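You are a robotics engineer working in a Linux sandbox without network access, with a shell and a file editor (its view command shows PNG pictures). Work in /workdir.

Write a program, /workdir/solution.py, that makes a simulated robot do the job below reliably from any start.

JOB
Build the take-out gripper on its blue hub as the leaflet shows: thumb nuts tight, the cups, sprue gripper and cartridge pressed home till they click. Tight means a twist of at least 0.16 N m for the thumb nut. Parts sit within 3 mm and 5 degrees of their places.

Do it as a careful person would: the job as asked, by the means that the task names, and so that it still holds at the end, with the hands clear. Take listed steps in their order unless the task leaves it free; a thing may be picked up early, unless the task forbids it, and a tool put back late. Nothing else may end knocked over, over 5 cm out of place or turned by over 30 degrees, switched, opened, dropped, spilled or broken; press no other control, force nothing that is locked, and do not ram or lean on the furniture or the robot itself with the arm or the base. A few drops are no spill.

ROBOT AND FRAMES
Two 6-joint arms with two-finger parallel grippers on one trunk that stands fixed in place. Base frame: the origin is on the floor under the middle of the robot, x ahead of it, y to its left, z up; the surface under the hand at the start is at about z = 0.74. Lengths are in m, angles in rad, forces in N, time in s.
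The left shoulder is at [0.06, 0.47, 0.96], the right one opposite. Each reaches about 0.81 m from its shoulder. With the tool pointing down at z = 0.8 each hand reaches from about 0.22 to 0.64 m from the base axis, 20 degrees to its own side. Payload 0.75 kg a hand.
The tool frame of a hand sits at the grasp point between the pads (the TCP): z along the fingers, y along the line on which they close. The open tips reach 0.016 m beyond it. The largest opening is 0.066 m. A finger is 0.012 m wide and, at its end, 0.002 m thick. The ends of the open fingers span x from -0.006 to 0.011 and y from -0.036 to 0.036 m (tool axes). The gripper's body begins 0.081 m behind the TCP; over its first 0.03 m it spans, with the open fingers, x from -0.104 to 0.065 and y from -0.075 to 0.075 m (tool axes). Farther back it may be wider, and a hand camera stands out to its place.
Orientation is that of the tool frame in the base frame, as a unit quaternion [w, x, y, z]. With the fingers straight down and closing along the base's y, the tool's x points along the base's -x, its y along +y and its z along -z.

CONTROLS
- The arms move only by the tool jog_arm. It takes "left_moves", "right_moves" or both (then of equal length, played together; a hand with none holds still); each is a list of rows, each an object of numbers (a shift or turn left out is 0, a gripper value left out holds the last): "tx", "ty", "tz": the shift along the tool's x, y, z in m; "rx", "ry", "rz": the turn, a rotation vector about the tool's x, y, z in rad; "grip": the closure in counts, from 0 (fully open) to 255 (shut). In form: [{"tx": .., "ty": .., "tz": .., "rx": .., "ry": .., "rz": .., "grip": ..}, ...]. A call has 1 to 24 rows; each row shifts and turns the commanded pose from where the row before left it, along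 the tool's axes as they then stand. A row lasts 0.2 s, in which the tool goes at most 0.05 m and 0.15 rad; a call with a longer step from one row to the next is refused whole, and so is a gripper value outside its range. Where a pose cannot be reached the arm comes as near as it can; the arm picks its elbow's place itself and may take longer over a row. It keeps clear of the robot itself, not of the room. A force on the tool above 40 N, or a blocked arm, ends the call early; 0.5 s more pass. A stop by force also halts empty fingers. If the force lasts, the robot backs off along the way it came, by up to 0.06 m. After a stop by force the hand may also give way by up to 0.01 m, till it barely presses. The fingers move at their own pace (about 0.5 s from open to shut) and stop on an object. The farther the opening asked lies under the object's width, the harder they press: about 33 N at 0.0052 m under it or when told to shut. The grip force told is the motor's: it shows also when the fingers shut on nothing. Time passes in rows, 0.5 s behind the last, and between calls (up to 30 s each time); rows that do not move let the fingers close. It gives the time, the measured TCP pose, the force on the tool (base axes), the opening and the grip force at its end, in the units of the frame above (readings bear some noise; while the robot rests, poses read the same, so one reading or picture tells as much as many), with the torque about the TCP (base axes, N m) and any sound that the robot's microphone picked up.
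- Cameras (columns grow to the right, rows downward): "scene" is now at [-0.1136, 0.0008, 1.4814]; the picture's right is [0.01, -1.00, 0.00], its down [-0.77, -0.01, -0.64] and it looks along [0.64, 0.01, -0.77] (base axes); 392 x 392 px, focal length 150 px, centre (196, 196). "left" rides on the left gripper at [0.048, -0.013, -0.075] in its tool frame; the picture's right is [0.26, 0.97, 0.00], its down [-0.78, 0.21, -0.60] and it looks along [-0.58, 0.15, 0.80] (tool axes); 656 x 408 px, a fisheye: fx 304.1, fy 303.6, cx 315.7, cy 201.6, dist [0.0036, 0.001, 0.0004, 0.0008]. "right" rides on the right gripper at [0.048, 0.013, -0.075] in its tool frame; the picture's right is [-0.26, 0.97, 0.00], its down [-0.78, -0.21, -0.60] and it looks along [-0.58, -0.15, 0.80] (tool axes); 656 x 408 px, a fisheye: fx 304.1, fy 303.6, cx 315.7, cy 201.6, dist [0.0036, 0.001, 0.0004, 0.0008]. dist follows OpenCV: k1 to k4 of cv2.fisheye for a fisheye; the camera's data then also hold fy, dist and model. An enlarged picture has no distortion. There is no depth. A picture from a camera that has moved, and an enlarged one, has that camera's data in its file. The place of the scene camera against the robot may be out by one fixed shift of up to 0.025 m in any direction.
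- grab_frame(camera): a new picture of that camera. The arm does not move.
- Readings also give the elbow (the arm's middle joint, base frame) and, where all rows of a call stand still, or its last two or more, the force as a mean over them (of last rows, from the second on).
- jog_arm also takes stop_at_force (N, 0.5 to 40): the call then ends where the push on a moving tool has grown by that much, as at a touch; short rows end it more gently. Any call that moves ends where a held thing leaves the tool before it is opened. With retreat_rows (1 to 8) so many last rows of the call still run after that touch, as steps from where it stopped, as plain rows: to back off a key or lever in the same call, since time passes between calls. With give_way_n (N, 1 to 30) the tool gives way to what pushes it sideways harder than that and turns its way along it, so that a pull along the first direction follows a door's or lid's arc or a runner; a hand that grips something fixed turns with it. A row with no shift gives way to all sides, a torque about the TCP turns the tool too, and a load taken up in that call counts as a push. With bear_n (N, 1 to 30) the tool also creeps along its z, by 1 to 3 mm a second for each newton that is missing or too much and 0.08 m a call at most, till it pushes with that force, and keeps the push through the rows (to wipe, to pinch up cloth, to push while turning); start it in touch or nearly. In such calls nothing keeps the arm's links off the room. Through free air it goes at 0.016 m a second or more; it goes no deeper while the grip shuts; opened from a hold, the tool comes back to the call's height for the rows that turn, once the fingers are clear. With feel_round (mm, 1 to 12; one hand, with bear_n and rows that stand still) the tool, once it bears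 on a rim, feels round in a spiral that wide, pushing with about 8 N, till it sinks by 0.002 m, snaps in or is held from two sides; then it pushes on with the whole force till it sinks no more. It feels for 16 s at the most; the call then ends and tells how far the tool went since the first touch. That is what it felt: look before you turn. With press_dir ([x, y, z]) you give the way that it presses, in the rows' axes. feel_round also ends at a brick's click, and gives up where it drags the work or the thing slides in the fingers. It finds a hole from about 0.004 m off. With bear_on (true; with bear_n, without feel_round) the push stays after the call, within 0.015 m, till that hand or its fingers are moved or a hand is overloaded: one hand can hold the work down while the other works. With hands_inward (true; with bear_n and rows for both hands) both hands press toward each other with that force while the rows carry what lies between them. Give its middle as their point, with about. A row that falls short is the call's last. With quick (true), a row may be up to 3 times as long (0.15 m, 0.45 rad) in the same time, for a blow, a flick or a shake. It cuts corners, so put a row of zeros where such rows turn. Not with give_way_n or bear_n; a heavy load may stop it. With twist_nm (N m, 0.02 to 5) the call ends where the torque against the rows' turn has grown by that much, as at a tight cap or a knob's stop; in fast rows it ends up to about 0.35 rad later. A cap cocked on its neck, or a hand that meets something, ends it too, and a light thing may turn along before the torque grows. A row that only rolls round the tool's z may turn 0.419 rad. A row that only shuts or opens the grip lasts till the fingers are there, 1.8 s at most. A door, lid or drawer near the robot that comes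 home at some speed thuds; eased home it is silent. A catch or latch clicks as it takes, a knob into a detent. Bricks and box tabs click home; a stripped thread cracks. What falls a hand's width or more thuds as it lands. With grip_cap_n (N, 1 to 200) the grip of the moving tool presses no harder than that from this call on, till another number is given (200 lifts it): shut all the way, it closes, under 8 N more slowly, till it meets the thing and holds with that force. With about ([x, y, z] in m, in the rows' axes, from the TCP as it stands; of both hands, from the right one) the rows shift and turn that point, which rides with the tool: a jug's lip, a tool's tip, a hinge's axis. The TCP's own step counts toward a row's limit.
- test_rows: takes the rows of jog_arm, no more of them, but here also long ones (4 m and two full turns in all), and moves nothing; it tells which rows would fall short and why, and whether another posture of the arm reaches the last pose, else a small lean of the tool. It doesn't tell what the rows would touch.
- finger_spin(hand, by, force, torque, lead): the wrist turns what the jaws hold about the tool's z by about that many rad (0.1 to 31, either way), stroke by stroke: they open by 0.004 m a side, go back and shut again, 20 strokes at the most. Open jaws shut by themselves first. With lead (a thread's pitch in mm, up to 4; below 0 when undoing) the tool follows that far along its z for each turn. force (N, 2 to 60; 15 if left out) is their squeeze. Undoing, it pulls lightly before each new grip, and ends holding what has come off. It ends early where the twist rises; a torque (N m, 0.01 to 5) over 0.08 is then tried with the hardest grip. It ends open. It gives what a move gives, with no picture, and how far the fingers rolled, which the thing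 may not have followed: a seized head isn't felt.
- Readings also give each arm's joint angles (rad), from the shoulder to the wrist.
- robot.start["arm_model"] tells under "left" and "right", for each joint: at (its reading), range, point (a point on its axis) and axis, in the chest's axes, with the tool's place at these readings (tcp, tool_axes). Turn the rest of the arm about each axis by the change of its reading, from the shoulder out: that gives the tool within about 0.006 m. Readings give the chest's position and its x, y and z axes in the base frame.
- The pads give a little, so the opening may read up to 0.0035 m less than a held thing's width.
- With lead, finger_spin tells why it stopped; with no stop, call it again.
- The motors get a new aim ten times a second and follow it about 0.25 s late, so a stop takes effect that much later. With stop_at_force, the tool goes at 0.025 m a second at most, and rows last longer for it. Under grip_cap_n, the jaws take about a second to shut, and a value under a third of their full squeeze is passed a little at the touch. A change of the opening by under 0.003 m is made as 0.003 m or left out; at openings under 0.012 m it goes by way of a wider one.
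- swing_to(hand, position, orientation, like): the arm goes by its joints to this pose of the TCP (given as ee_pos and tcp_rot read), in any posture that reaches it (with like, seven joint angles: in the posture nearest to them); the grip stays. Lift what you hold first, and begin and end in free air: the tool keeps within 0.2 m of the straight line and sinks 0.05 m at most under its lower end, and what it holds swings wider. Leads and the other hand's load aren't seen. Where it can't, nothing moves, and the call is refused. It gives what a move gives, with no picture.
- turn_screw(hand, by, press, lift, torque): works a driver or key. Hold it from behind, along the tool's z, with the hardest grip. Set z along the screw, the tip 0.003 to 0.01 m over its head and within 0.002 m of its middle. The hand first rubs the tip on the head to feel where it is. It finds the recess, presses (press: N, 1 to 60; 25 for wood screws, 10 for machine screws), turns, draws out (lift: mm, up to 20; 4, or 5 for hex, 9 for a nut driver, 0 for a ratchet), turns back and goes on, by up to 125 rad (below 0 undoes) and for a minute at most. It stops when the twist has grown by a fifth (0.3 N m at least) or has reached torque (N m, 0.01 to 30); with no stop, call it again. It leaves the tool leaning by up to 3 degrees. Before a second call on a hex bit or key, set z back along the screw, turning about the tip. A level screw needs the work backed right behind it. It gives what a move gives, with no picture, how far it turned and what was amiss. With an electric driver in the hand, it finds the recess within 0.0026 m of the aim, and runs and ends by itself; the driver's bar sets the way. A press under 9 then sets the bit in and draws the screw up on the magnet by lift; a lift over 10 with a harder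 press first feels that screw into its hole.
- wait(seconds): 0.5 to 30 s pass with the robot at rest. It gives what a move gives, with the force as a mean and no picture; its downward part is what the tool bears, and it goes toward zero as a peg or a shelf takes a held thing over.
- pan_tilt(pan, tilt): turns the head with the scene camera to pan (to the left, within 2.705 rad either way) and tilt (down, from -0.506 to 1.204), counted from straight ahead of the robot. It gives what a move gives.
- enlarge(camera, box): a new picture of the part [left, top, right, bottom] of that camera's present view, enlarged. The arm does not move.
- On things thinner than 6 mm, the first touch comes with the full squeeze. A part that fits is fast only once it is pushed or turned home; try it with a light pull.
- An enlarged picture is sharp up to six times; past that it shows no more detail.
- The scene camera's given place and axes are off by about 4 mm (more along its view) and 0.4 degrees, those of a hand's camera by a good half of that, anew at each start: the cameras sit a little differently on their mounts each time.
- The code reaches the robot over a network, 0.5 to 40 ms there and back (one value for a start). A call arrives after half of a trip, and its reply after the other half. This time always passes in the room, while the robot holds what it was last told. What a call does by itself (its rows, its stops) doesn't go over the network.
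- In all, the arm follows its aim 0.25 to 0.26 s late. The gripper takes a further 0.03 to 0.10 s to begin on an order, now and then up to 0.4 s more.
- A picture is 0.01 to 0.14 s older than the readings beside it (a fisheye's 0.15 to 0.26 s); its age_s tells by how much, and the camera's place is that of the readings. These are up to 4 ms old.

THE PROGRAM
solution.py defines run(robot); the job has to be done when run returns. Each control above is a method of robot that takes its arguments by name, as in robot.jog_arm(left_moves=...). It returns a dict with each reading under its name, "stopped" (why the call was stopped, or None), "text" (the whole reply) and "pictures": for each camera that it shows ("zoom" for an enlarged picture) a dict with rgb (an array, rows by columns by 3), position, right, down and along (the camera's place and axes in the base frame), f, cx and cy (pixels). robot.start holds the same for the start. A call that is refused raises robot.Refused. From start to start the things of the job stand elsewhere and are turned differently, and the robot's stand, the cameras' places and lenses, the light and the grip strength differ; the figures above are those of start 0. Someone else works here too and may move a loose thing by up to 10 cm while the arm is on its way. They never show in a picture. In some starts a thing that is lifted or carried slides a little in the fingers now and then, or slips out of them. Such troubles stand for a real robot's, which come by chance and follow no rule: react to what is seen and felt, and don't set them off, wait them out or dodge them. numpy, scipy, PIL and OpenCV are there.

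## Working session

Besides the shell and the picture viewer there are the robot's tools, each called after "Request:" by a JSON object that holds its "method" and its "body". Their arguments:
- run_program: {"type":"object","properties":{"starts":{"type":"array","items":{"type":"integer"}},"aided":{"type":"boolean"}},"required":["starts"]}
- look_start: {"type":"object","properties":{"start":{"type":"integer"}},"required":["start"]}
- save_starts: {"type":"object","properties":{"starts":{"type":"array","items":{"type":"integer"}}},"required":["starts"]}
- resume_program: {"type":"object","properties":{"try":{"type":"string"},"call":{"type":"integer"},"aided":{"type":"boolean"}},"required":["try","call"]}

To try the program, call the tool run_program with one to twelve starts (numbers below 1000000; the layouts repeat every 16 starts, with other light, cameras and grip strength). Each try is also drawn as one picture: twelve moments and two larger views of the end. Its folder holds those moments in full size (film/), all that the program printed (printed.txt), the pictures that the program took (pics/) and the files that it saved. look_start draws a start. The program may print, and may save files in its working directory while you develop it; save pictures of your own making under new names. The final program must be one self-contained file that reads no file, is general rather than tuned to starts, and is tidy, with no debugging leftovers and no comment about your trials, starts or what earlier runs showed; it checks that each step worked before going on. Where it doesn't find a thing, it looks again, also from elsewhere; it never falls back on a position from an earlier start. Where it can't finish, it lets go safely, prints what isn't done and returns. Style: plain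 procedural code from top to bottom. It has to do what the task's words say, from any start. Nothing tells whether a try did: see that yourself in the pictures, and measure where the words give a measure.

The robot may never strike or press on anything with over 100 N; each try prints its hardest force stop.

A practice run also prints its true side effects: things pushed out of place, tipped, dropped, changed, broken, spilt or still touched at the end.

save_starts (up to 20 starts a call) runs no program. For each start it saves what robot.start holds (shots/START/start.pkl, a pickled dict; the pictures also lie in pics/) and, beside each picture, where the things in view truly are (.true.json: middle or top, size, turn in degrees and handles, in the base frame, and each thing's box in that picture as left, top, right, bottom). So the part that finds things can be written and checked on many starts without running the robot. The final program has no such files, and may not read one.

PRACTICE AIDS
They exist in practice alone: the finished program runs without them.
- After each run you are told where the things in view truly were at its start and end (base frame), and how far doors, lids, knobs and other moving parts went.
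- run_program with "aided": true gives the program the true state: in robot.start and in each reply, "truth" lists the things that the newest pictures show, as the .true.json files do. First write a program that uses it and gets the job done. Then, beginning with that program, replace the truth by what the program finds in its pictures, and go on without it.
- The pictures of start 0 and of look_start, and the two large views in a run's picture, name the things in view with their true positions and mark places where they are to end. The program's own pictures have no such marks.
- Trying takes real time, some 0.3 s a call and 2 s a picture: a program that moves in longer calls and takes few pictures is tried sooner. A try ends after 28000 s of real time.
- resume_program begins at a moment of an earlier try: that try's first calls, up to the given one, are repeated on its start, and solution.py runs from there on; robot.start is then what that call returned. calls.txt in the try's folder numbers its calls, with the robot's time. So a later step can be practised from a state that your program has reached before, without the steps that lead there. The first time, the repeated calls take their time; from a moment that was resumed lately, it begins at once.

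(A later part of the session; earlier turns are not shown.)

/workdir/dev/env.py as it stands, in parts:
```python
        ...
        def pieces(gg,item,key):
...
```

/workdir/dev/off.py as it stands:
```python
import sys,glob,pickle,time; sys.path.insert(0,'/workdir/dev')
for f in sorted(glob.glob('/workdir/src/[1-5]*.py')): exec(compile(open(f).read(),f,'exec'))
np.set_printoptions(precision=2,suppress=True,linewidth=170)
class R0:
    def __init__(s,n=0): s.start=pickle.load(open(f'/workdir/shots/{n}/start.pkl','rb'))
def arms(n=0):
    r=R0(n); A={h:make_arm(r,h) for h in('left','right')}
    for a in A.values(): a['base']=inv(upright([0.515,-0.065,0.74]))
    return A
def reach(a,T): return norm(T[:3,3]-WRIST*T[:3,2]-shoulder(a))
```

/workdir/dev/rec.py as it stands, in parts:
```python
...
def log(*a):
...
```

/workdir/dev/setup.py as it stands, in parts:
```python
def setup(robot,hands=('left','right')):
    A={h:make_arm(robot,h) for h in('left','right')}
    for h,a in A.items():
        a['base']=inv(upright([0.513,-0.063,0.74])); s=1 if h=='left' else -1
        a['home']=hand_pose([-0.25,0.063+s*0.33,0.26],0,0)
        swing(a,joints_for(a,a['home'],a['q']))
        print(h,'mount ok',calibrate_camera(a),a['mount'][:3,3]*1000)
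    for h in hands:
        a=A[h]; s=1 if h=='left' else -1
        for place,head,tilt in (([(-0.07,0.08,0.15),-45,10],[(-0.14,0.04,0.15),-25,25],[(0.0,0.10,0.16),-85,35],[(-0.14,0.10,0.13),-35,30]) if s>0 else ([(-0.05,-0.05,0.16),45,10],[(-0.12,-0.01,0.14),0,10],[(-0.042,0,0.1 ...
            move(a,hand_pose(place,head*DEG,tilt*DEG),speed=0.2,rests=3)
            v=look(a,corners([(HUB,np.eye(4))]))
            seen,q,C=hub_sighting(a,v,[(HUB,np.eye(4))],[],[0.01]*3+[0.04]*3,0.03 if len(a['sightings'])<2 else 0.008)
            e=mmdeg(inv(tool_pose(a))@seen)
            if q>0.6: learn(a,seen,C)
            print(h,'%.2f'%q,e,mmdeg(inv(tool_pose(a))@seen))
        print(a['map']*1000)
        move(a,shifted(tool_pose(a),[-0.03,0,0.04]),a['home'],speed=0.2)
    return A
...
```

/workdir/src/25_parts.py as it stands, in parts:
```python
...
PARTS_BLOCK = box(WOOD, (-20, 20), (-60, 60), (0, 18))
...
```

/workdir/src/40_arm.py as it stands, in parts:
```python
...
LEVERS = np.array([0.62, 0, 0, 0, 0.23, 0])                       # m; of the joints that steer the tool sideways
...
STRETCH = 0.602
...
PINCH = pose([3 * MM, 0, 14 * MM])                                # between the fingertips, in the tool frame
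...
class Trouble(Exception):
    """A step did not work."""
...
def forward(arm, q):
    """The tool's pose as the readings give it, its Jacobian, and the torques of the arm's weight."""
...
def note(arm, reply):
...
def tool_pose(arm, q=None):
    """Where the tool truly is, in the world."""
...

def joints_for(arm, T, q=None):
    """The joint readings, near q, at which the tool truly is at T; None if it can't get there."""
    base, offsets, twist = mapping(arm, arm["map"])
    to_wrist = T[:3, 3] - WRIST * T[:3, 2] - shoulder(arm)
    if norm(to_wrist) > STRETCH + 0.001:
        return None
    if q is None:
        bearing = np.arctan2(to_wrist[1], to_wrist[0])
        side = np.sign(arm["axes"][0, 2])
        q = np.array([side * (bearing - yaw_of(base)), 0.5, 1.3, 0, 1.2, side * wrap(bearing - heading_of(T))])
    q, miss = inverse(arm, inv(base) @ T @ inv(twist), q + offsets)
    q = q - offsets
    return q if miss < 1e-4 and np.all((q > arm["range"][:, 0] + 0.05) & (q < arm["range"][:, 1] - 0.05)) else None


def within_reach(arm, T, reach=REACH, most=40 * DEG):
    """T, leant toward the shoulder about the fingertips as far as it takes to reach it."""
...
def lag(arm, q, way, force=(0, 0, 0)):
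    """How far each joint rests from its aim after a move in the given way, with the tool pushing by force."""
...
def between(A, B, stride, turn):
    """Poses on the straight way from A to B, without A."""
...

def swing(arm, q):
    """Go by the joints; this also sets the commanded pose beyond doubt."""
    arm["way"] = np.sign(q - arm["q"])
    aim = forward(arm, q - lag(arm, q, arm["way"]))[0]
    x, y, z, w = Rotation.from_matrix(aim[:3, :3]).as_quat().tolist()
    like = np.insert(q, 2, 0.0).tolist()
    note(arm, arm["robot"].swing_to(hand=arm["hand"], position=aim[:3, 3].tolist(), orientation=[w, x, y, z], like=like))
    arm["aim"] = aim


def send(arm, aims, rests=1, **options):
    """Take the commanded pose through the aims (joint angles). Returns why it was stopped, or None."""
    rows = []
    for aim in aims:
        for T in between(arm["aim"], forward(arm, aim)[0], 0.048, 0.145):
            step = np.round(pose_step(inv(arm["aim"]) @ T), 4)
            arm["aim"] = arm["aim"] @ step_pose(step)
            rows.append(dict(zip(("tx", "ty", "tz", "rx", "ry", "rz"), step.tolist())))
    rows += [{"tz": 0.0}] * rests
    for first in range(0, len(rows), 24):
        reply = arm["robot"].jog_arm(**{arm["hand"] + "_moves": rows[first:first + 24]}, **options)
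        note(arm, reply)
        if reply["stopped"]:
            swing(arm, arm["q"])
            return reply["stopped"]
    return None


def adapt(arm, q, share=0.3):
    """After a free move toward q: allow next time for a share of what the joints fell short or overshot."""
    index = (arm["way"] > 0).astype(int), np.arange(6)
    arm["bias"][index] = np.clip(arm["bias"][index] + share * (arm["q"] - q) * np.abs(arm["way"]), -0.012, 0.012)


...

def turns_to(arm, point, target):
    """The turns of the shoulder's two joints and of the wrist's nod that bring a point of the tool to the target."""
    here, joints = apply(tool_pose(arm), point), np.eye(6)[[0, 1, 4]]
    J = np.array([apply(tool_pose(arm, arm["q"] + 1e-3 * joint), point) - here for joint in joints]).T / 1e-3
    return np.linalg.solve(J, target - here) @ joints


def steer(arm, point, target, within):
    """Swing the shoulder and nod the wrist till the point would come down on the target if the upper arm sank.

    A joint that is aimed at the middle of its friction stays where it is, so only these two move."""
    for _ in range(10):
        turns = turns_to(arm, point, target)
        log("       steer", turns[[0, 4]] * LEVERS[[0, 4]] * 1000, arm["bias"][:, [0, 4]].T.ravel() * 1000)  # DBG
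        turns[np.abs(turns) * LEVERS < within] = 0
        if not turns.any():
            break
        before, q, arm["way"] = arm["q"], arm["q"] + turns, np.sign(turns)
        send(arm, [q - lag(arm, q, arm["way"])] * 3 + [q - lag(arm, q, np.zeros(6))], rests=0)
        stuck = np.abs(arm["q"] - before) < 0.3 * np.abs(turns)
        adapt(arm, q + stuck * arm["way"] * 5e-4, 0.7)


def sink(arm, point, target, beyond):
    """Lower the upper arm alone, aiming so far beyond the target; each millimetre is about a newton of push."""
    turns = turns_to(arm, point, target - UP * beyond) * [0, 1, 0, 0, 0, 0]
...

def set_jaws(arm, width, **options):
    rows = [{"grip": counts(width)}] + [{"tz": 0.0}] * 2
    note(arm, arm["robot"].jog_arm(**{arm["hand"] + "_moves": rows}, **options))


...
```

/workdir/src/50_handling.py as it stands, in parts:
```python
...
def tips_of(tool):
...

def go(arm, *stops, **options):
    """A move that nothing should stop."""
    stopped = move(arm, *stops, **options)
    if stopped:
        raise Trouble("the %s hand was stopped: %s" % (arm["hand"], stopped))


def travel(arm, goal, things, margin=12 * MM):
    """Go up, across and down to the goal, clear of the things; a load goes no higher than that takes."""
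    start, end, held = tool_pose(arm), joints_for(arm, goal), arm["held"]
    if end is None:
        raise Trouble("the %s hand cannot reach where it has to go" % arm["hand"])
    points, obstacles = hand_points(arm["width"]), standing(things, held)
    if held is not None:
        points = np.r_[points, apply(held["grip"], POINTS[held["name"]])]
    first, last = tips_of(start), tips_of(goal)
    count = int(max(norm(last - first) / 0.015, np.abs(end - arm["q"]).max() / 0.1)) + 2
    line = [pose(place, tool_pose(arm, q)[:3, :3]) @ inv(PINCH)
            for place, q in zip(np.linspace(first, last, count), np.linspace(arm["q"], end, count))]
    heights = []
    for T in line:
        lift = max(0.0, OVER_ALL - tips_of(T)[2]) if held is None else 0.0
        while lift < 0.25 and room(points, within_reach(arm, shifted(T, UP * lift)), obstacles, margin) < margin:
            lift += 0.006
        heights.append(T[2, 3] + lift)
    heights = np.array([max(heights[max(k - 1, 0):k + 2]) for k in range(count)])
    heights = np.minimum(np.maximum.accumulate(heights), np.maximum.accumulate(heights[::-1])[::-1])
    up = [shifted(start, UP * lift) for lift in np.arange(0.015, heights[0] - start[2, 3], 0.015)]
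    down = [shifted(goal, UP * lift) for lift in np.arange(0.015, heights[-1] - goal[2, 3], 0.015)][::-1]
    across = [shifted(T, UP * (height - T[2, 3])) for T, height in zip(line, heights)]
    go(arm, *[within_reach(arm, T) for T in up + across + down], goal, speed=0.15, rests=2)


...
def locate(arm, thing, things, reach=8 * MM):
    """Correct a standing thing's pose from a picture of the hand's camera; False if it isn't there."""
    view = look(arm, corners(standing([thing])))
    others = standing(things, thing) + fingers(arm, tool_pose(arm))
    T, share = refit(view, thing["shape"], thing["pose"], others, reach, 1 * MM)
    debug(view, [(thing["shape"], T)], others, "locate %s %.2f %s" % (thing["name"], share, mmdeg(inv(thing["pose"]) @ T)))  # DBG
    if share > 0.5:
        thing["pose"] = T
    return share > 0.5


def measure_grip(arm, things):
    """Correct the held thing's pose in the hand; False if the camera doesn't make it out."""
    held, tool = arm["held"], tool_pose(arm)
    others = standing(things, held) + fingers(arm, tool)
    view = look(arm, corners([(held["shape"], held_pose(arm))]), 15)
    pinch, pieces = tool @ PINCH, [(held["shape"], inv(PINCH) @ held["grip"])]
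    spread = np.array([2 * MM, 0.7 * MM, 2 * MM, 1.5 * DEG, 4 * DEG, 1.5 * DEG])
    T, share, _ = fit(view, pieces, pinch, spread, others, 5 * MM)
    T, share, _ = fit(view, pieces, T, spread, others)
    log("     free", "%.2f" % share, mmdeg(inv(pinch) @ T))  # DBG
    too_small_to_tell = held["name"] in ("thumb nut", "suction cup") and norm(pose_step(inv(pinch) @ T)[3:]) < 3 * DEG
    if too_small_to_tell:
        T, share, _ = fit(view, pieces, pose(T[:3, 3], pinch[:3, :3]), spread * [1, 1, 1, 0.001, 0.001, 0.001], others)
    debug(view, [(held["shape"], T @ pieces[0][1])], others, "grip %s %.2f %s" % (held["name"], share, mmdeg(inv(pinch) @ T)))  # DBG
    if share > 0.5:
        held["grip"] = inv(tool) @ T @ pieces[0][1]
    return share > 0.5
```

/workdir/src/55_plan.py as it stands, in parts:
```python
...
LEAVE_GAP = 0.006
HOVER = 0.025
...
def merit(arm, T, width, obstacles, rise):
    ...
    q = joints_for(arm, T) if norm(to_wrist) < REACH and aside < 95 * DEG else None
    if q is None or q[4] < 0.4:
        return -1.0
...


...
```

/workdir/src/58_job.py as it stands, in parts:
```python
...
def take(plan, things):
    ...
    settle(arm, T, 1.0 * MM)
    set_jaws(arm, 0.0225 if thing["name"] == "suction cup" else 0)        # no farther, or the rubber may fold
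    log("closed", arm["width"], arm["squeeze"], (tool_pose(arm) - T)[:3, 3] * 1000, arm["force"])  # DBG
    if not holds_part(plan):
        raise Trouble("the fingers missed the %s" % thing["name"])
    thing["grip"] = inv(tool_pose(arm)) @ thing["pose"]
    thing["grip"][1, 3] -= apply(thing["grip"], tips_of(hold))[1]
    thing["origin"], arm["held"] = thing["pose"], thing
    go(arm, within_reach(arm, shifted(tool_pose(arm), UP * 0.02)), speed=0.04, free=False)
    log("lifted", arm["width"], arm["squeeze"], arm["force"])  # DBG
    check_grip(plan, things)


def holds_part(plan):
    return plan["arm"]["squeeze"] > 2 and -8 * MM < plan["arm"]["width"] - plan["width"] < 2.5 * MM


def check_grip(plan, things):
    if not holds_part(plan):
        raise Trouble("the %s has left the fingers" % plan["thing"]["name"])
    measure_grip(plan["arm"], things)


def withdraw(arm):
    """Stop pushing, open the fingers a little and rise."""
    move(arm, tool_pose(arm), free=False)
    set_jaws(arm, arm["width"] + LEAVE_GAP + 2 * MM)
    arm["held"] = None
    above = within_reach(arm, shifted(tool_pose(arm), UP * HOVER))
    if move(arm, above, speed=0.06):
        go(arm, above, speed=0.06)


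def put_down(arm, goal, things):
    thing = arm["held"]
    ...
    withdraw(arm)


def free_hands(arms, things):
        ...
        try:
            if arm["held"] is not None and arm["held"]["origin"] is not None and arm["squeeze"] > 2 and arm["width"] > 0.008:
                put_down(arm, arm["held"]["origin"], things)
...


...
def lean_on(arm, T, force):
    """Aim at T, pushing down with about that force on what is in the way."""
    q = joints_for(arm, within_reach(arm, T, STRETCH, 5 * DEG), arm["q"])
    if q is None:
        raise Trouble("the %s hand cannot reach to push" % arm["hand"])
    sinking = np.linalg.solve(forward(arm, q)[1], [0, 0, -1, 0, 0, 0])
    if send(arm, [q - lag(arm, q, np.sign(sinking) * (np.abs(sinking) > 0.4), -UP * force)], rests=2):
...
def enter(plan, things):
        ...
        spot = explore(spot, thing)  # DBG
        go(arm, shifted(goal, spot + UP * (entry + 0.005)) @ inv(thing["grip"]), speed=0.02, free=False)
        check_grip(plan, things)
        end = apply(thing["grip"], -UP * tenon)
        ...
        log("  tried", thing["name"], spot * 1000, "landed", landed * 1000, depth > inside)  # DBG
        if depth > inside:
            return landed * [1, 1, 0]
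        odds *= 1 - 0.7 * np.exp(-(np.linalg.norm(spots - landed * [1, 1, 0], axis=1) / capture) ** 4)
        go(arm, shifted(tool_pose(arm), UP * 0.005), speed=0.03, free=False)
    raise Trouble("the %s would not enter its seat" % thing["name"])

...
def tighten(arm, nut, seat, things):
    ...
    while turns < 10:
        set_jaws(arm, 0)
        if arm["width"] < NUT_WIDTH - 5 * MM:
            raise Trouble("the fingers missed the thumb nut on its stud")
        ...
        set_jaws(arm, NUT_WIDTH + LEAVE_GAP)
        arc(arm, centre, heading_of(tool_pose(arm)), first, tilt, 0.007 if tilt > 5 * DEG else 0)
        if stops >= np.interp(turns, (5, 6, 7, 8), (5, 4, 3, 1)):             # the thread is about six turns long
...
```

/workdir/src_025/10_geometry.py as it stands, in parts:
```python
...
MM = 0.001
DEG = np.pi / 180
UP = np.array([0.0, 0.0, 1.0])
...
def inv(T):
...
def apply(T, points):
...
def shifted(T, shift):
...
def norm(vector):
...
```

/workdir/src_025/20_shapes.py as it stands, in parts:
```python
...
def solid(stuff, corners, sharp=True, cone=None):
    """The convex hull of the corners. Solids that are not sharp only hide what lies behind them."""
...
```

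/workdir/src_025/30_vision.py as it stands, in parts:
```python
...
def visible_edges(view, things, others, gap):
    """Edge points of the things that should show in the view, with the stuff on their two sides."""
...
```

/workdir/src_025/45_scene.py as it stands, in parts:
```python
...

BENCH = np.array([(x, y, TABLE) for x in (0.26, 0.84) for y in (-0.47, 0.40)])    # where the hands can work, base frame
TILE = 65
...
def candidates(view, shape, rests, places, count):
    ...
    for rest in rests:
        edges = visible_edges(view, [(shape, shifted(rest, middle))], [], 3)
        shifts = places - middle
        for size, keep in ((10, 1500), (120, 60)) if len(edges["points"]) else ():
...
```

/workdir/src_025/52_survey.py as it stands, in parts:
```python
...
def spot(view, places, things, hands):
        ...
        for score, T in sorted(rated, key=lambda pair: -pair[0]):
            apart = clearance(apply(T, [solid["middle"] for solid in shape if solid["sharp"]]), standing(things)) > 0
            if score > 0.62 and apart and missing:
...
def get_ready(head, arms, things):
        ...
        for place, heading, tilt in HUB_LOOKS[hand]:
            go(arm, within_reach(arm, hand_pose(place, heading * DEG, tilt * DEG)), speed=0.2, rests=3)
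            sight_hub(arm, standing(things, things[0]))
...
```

```bash
cd /workdir && cp -r src src_027 && python3 - <<'E'
import re
def sub(f,a,b,n=1):
    t=open(f).read(); assert t.count(a)>=1,(f,a); assert n!=1 or t.count(a)==1,(f,a,t.count(a)); open(f,'w').write(t.replace(a,b))
def cut(f,start,end,new):
    t=open(f).read(); i=t.index(start); j=t.index(end,i); open(f,'w').write(t[:i]+new+t[j:])
f='src/40_arm.py'
sub(f,'''np.all((q > arm["range"][:, 0] + 0.05) & (q < arm["range"][:, 1] - 0.05)) else None''','''play(arm, q) > 0.01 else None''')
sub(f,'''def joints_for(arm''','''def play(arm, q):
    """How near the joints come to their ends."""
    return min((q - arm["range"][:, 0]).min(), (arm["range"][:, 1] - q).min())


def joints_for(arm''')
cut(f,'def swing(arm','def send(','''def swing(arm, q, push=0.0):
    """Go by the joints: unlike a jog, this sets the commanded pose exactly. Returns why it was stopped, or None.

    A joint that need not turn is aimed at the middle of its friction, so that it stays where it is."""
    arm["way"] = np.sign(q - arm["q"]) * (np.abs(q - arm["q"]) > 3e-4)
    arm["aim"] = forward(arm, q - lag(arm, q, arm["way"], -UP * push))[0]
    x, y, z, w = Rotation.from_matrix(arm["aim"][:3, :3]).as_quat().tolist()
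    reply = arm["robot"].swing_to(hand=arm["hand"], position=arm["aim"][:3, 3].tolist(), orientation=[w, x, y, z],
                                  like=np.insert(q, 2, 0.0).tolist())
    note(arm, reply)
    return reply["stopped"]


def glide(arm, q, share=0.5):
    """A short swing in free air; the next one allows for a share of what the joints fell short or overshot."""
    before = arm["q"]
    stopped = swing(arm, q)
    stuck = np.abs(arm["q"] - before) < 0.3 * np.abs(q - before)
    log("       glide", (q - before) * 1000, "->", (arm["q"] - q) * 1000, "bias", arm["bias"][(arm["way"] > 0).astype(int), np.arange(6)] * 1000)  # DBG
    miss = (arm["q"] - q - stuck * arm["way"] * 5e-4) * np.abs(arm["way"])
    index = (arm["way"] > 0).astype(int), np.arange(6)
    arm["bias"][index] = np.clip(arm["bias"][index] + share * np.clip(miss, -0.006, 0.006), -0.012, 0.012)
    return stopped


''')
cut(f,'def adapt(arm','def turns_to(','''def reaching(arm, T, q):
    q = joints_for(arm, within_reach(arm, T, STRETCH, 5 * DEG), q)
    if q is None:
        raise Trouble("the %s hand cannot reach its next pose" % arm["hand"])
    return q


def move(arm, *stops, speed=0.12, free=True, **options):
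    """Take the tool straight through the stops, the joints' sag and friction allowed for."""
    q, last, way, aims = arm["q"], tool_pose(arm), np.zeros(6), []
    for stop in stops:
        for T in between(last, stop, speed * 0.2, 0.13):
            after = reaching(arm, T, q)
            way = np.where(np.abs(after - q) > 5e-4, np.sign(after - q), way)
            q = after
            aims.append(q - lag(arm, q, way))
        last = stop
    stopped = send(arm, aims, **options)
    return glide(arm, q, 0.3) if free and not stopped else stopped


def settle(arm, T, within):
    """Correct the tool's pose in free air till the fingertips are within that distance of where T has them."""
    for _ in range(6):
        if norm(((tool_pose(arm) - T) @ PINCH)[:3, 3]) < within:
            break
        glide(arm, reaching(arm, T, arm["q"]))


''')
cut(f,'def steer(arm','def set_jaws(','''def steer(arm, point, target, within):
    """Swing the shoulder and nod the wrist till the point would come down on the target if the upper arm sank."""
    for _ in range(10):
        turns = turns_to(arm, point, target)
        turns[np.abs(turns) * LEVERS < within] = 0
        if not turns.any():
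            break
        glide(arm, arm["q"] + turns, 0.7)


def sink(arm, point, target, beyond):
    """Turn the upper arm alone, to bring the point so far under the target; each millimetre is about a newton."""
    turns = turns_to(arm, point, target - UP * beyond) * [0, 1, 0, 0, 0, 0]
    if swing(arm, arm["q"] + turns, 2.5 * (beyond > 0)):
        raise Trouble("the %s hand was stopped at the seat" % arm["hand"])


''')
f='src/45_scene.py'
sub(f,'for x in (0.26, 0.84)','for x in (0.21, 0.84)')
sub(f,'''        edges = visible_edges(view, [(shape, shifted(rest, middle))], [], 3)
''','''        holder = [(PARTS_BLOCK, shifted(rest, middle - UP * 0.018))] if rest[2, 3] > 0.015 else []
        edges = visible_edges(view, [(shape, shifted(rest, middle))], holder, 3)
''')
f='src/52_survey.py'
sub(f,'''[solid["middle"] for solid in shape if solid["sharp"]]''','''[solid["middle"] for solid in shape if solid["low"][2] >= 0]''')
f='src/55_plan.py'
sub(f,'if q is None or q[4] < 0.4:','if q is None or q[4] < 0.4 or play(arm, q) < 0.08:')
f='src/50_handling.py'
cut(f,'def go(arm','def travel(','''def gripping(arm):
    """Whether the jaws still bear on what they took; rubber may have folded up between them."""
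    held = arm["held"]
    return held is not None and arm["squeeze"] > 5 and 0.45 * held["width"] < arm["width"] < held["width"] + 2.5 * MM


def go(arm, *stops, **options):
    """A move that nothing should stop. Where the load only stirred in the fingers, it goes on."""
    for _ in range(3):
        stopped = move(arm, *stops, **options)
        if not stopped:
            return
        if "left the tool" not in stopped or not gripping(arm):
            break
        stops = stops[int(np.argmin([norm((stop - tool_pose(arm))[:3, 3]) for stop in stops])):]
    raise Trouble("the %s hand was stopped: %s" % (arm["hand"], stopped))


''')
sub(f,'goal, speed=0.15, rests=2)','goal, speed=0.15)')
sub(f,'''    held, tool = arm["held"], tool_pose(arm)
    others''','''    held, tool = arm["held"], tool_pose(arm)
    if arm["width"] < held["width"] - 6 * MM:                     # squashed out of its shape
        return False
    others''')
sub(f,'''    if share > 0.5:
        held["grip"] = inv(tool) @ T @ pieces[0][1]
    return share > 0.5''','''    if share > 0.55:
        held["grip"] = inv(tool) @ T @ pieces[0][1]
    return share > 0.55''')
sub('src/52_survey.py','speed=0.2, rests=3)','speed=0.2)')
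f='src/58_job.py'
sub(f,'''    set_jaws(arm, 0.0225 if thing["name"] == "suction cup" else 0)        # no farther, or the rubber may fold
''','''    set_jaws(arm, 0)
''')
cut(f,'    if not holds_part(plan):\n        raise Trouble("the fingers missed','def put_down(','''    thing["grip"] = inv(tool_pose(arm)) @ thing["pose"]
    thing["grip"][1, 3] -= apply(thing["grip"], tips_of(hold))[1]
    thing["origin"], thing["width"], arm["held"] = thing["pose"], plan["width"], thing
    if not gripping(arm):
        raise Trouble("the fingers missed the %s" % thing["name"])
    go(arm, within_reach(arm, shifted(tool_pose(arm), UP * 0.02)), speed=0.04)
    log("lifted", arm["width"], arm["squeeze"], arm["force"])  # DBG
    check_grip(arm, things)


def check_grip(arm, things):
    if not gripping(arm):
        raise Trouble("the %s has left the fingers" % arm["held"]["name"])
    measure_grip(arm, things)


def withdraw(arm):
    """Stop pushing, open the fingers a little and rise."""
    swing(arm, arm["q"])
    set_jaws(arm, max(arm["width"], arm["held"]["width"] - 2 * MM if gripping(arm) else 0) + LEAVE_GAP + 2 * MM)
    arm["held"] = None
    above = within_reach(arm, shifted(tool_pose(arm), UP * HOVER))
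    if move(arm, above, speed=0.06):
        go(arm, above, speed=0.06)


''')
sub(f,'check_grip(plan, things)','check_grip(arm, things)',2)
sub(f,'''if arm["held"] is not None and arm["held"]["origin"] is not None and arm["squeeze"] > 2 and arm["width"] > 0.008:''','''if gripping(arm) and arm["held"]["origin"] is not None:''')
sub(f,'''    q = joints_for(arm, within_reach(arm, T, STRETCH, 5 * DEG), arm["q"])
    if q is None:
        raise Trouble("the %s hand cannot reach to push" % arm["hand"])
''','''    q = reaching(arm, T, arm["q"])
''')
sub(f,'''        go(arm, shifted(goal, spot + UP * (entry + 0.005)) @ inv(thing["grip"]), speed=0.02, free=False)
''','''        glide(arm, reaching(arm, shifted(goal, spot + UP * (entry + 0.005)) @ inv(thing["grip"]), arm["q"]))
''')
sub(f,'''        if depth > inside:
            return landed * [1, 1, 0]
''','''        if depth > inside and norm(landed[:2]) < 5 * MM:
            return landed * [1, 1, 0]
''')
sub(f,'''        go(arm, shifted(tool_pose(arm), UP * 0.005), speed=0.03, free=False)
''','''        sink(arm, end, mouth, -5 * MM)
''')
sub(f,'tilt, 0.007 if tilt > 5 * DEG else 0)','tilt, 0.007 if tilt > 5 * DEG else 0, rests=0)')
E
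grep -n "holds_part\|adapt(" src/*; dev/mk.sh dev/x1.py; cat dev/t24.py | head -30
```

```text
exec(open('/workdir/dev/bench.py').read())
def drawv(view,things):
    im=(255*(view['rgb']/255)**0.7).astype(np.uint8)
    for k,th in enumerate(things):
        e=visible_edges(view,[th],things[:k]+things[k+1:],4)
        for p in e['pixels']: cv2.circle(im,tuple(int(v) for v in np.round(p*8)),8,(0,255,0),-1,cv2.LINE_AA,3)
    return im
ims=[]
for n in range(int(sys.argv[1]),16,2):
    p,T,tr=bench(n); t0=time.time(); v=make_view(p,T,colour_cast(p)); P=grid(BENCH,0.003)
    c=candidates(v,HUB,all_round(np.eye(4),3,60,-30),P,1)
    H,s,C=fit(v,[(HUB,np.eye(4))],c[0],[0.01,0.01,0.012,0.4*DEG,0.4*DEG,3*DEG],reach=0.006)
    v['T']=inv(H)@T; P=grid(apply(inv(H),BENCH)*[1,1,0],0.003); things=[make_thing('hub',np.eye(4))]
    spot(v,P,things,[])
    out=[]
    for t in tr:
        c=[(th['pose'][:2,3]-np.array(t['centre'][:2])+[0.515,-0.065],th) for th in named(things,t['name'])]
        if t['name'] in KINDS:
            if not c: out.append('MISSING '+t['name']); continue
            d,th=min(c,key=lambda x:norm(x[0])); out.append('%s %.0f,%.0f%s'%(t['name'][:5],*(d*1000),' %.0f°'%(wrap(yaw_of(th['pose'])-(t['yaw']+90)*DEG,np.pi/2)/DEG) if t['name'][:3] in('cup','spr','peg','par') else ''))
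    print(n,'%.1fs'%(time.time()-t0),' | '.join(out))
    cv2.imwrite('/tmp/l%d.png'%n,drawv(v,standing(things))[...,::-1])
```

```bash
cd /workdir && cat dev/bench.py; sed -i 's/for th in named(things,t\[.name.\])/for th in things if th["name"]==t["name"]/' dev/t24.py; (timeout 500 python3 dev/t24.py 0 > /tmp/o0.txt 2>&1 & timeout 500 python3 dev/t24.py 1 > /tmp/o1.txt 2>&1; wait); cat /tmp/o0.txt /tmp/o1.txt | grep -o "^[0-9]* [0-9.]*s\|MISSING [a-z ]*\|vacuu [-0-9,]*\|Error.*" | tr '\n' ' '
```

```text
exec(open('/workdir/dev/off.py').read())
from mont import mont
def bench(n):
    f=glob.glob('/workdir/runs/02[34]_start%d/bench.pkl'%(16+n))[0]; v,tr=pickle.load(open(f,'rb'))
    return {'rgb':v['rgb'],'f':v['f'],'cx':v['centre'][0],'cy':v['centre'][1]},v['T'],tr
Error: name 'log' is not defined. Did you mean: 'lag'? Error: name 'log' is not defined. Did you mean: 'lag'? 
```

```bash
cd /workdir && sed -i '1a def log(*a): pass\ndef mmdeg(T): return 0' dev/bench.py; (timeout 500 python3 dev/t24.py 0 > /tmp/o0.txt 2>&1 & timeout 500 python3 dev/t24.py 1 > /tmp/o1.txt 2>&1; wait); cat /tmp/o0.txt /tmp/o1.txt | grep -o "^[0-9]* [0-9.]*s\|MISSING [a-z ]*\|vacuu [-0-9,]*\|Error.*" | tr '\n' ' '
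```

```text
0 13.1s vacuu -0,0 2 12.3s vacuu -1,0 4 11.9s vacuu -0,0 6 12.2s vacuu 0,-0 8 11.3s vacuu -1,-0 10 11.8s vacuu -0,0 12 11.7s vacuu -0,-0 14 11.0s vacuu -0,0 1 12.5s vacuu -0,0 3 12.6s vacuu 0,0 5 13.1s vacuu 1,-0 7 11.7s vacuu -0,1 9 11.3s vacuu 0,-0 11 12.2s vacuu 0,0 13 11.1s vacuu -0,0 15 10.9s vacuu -0,0 
```

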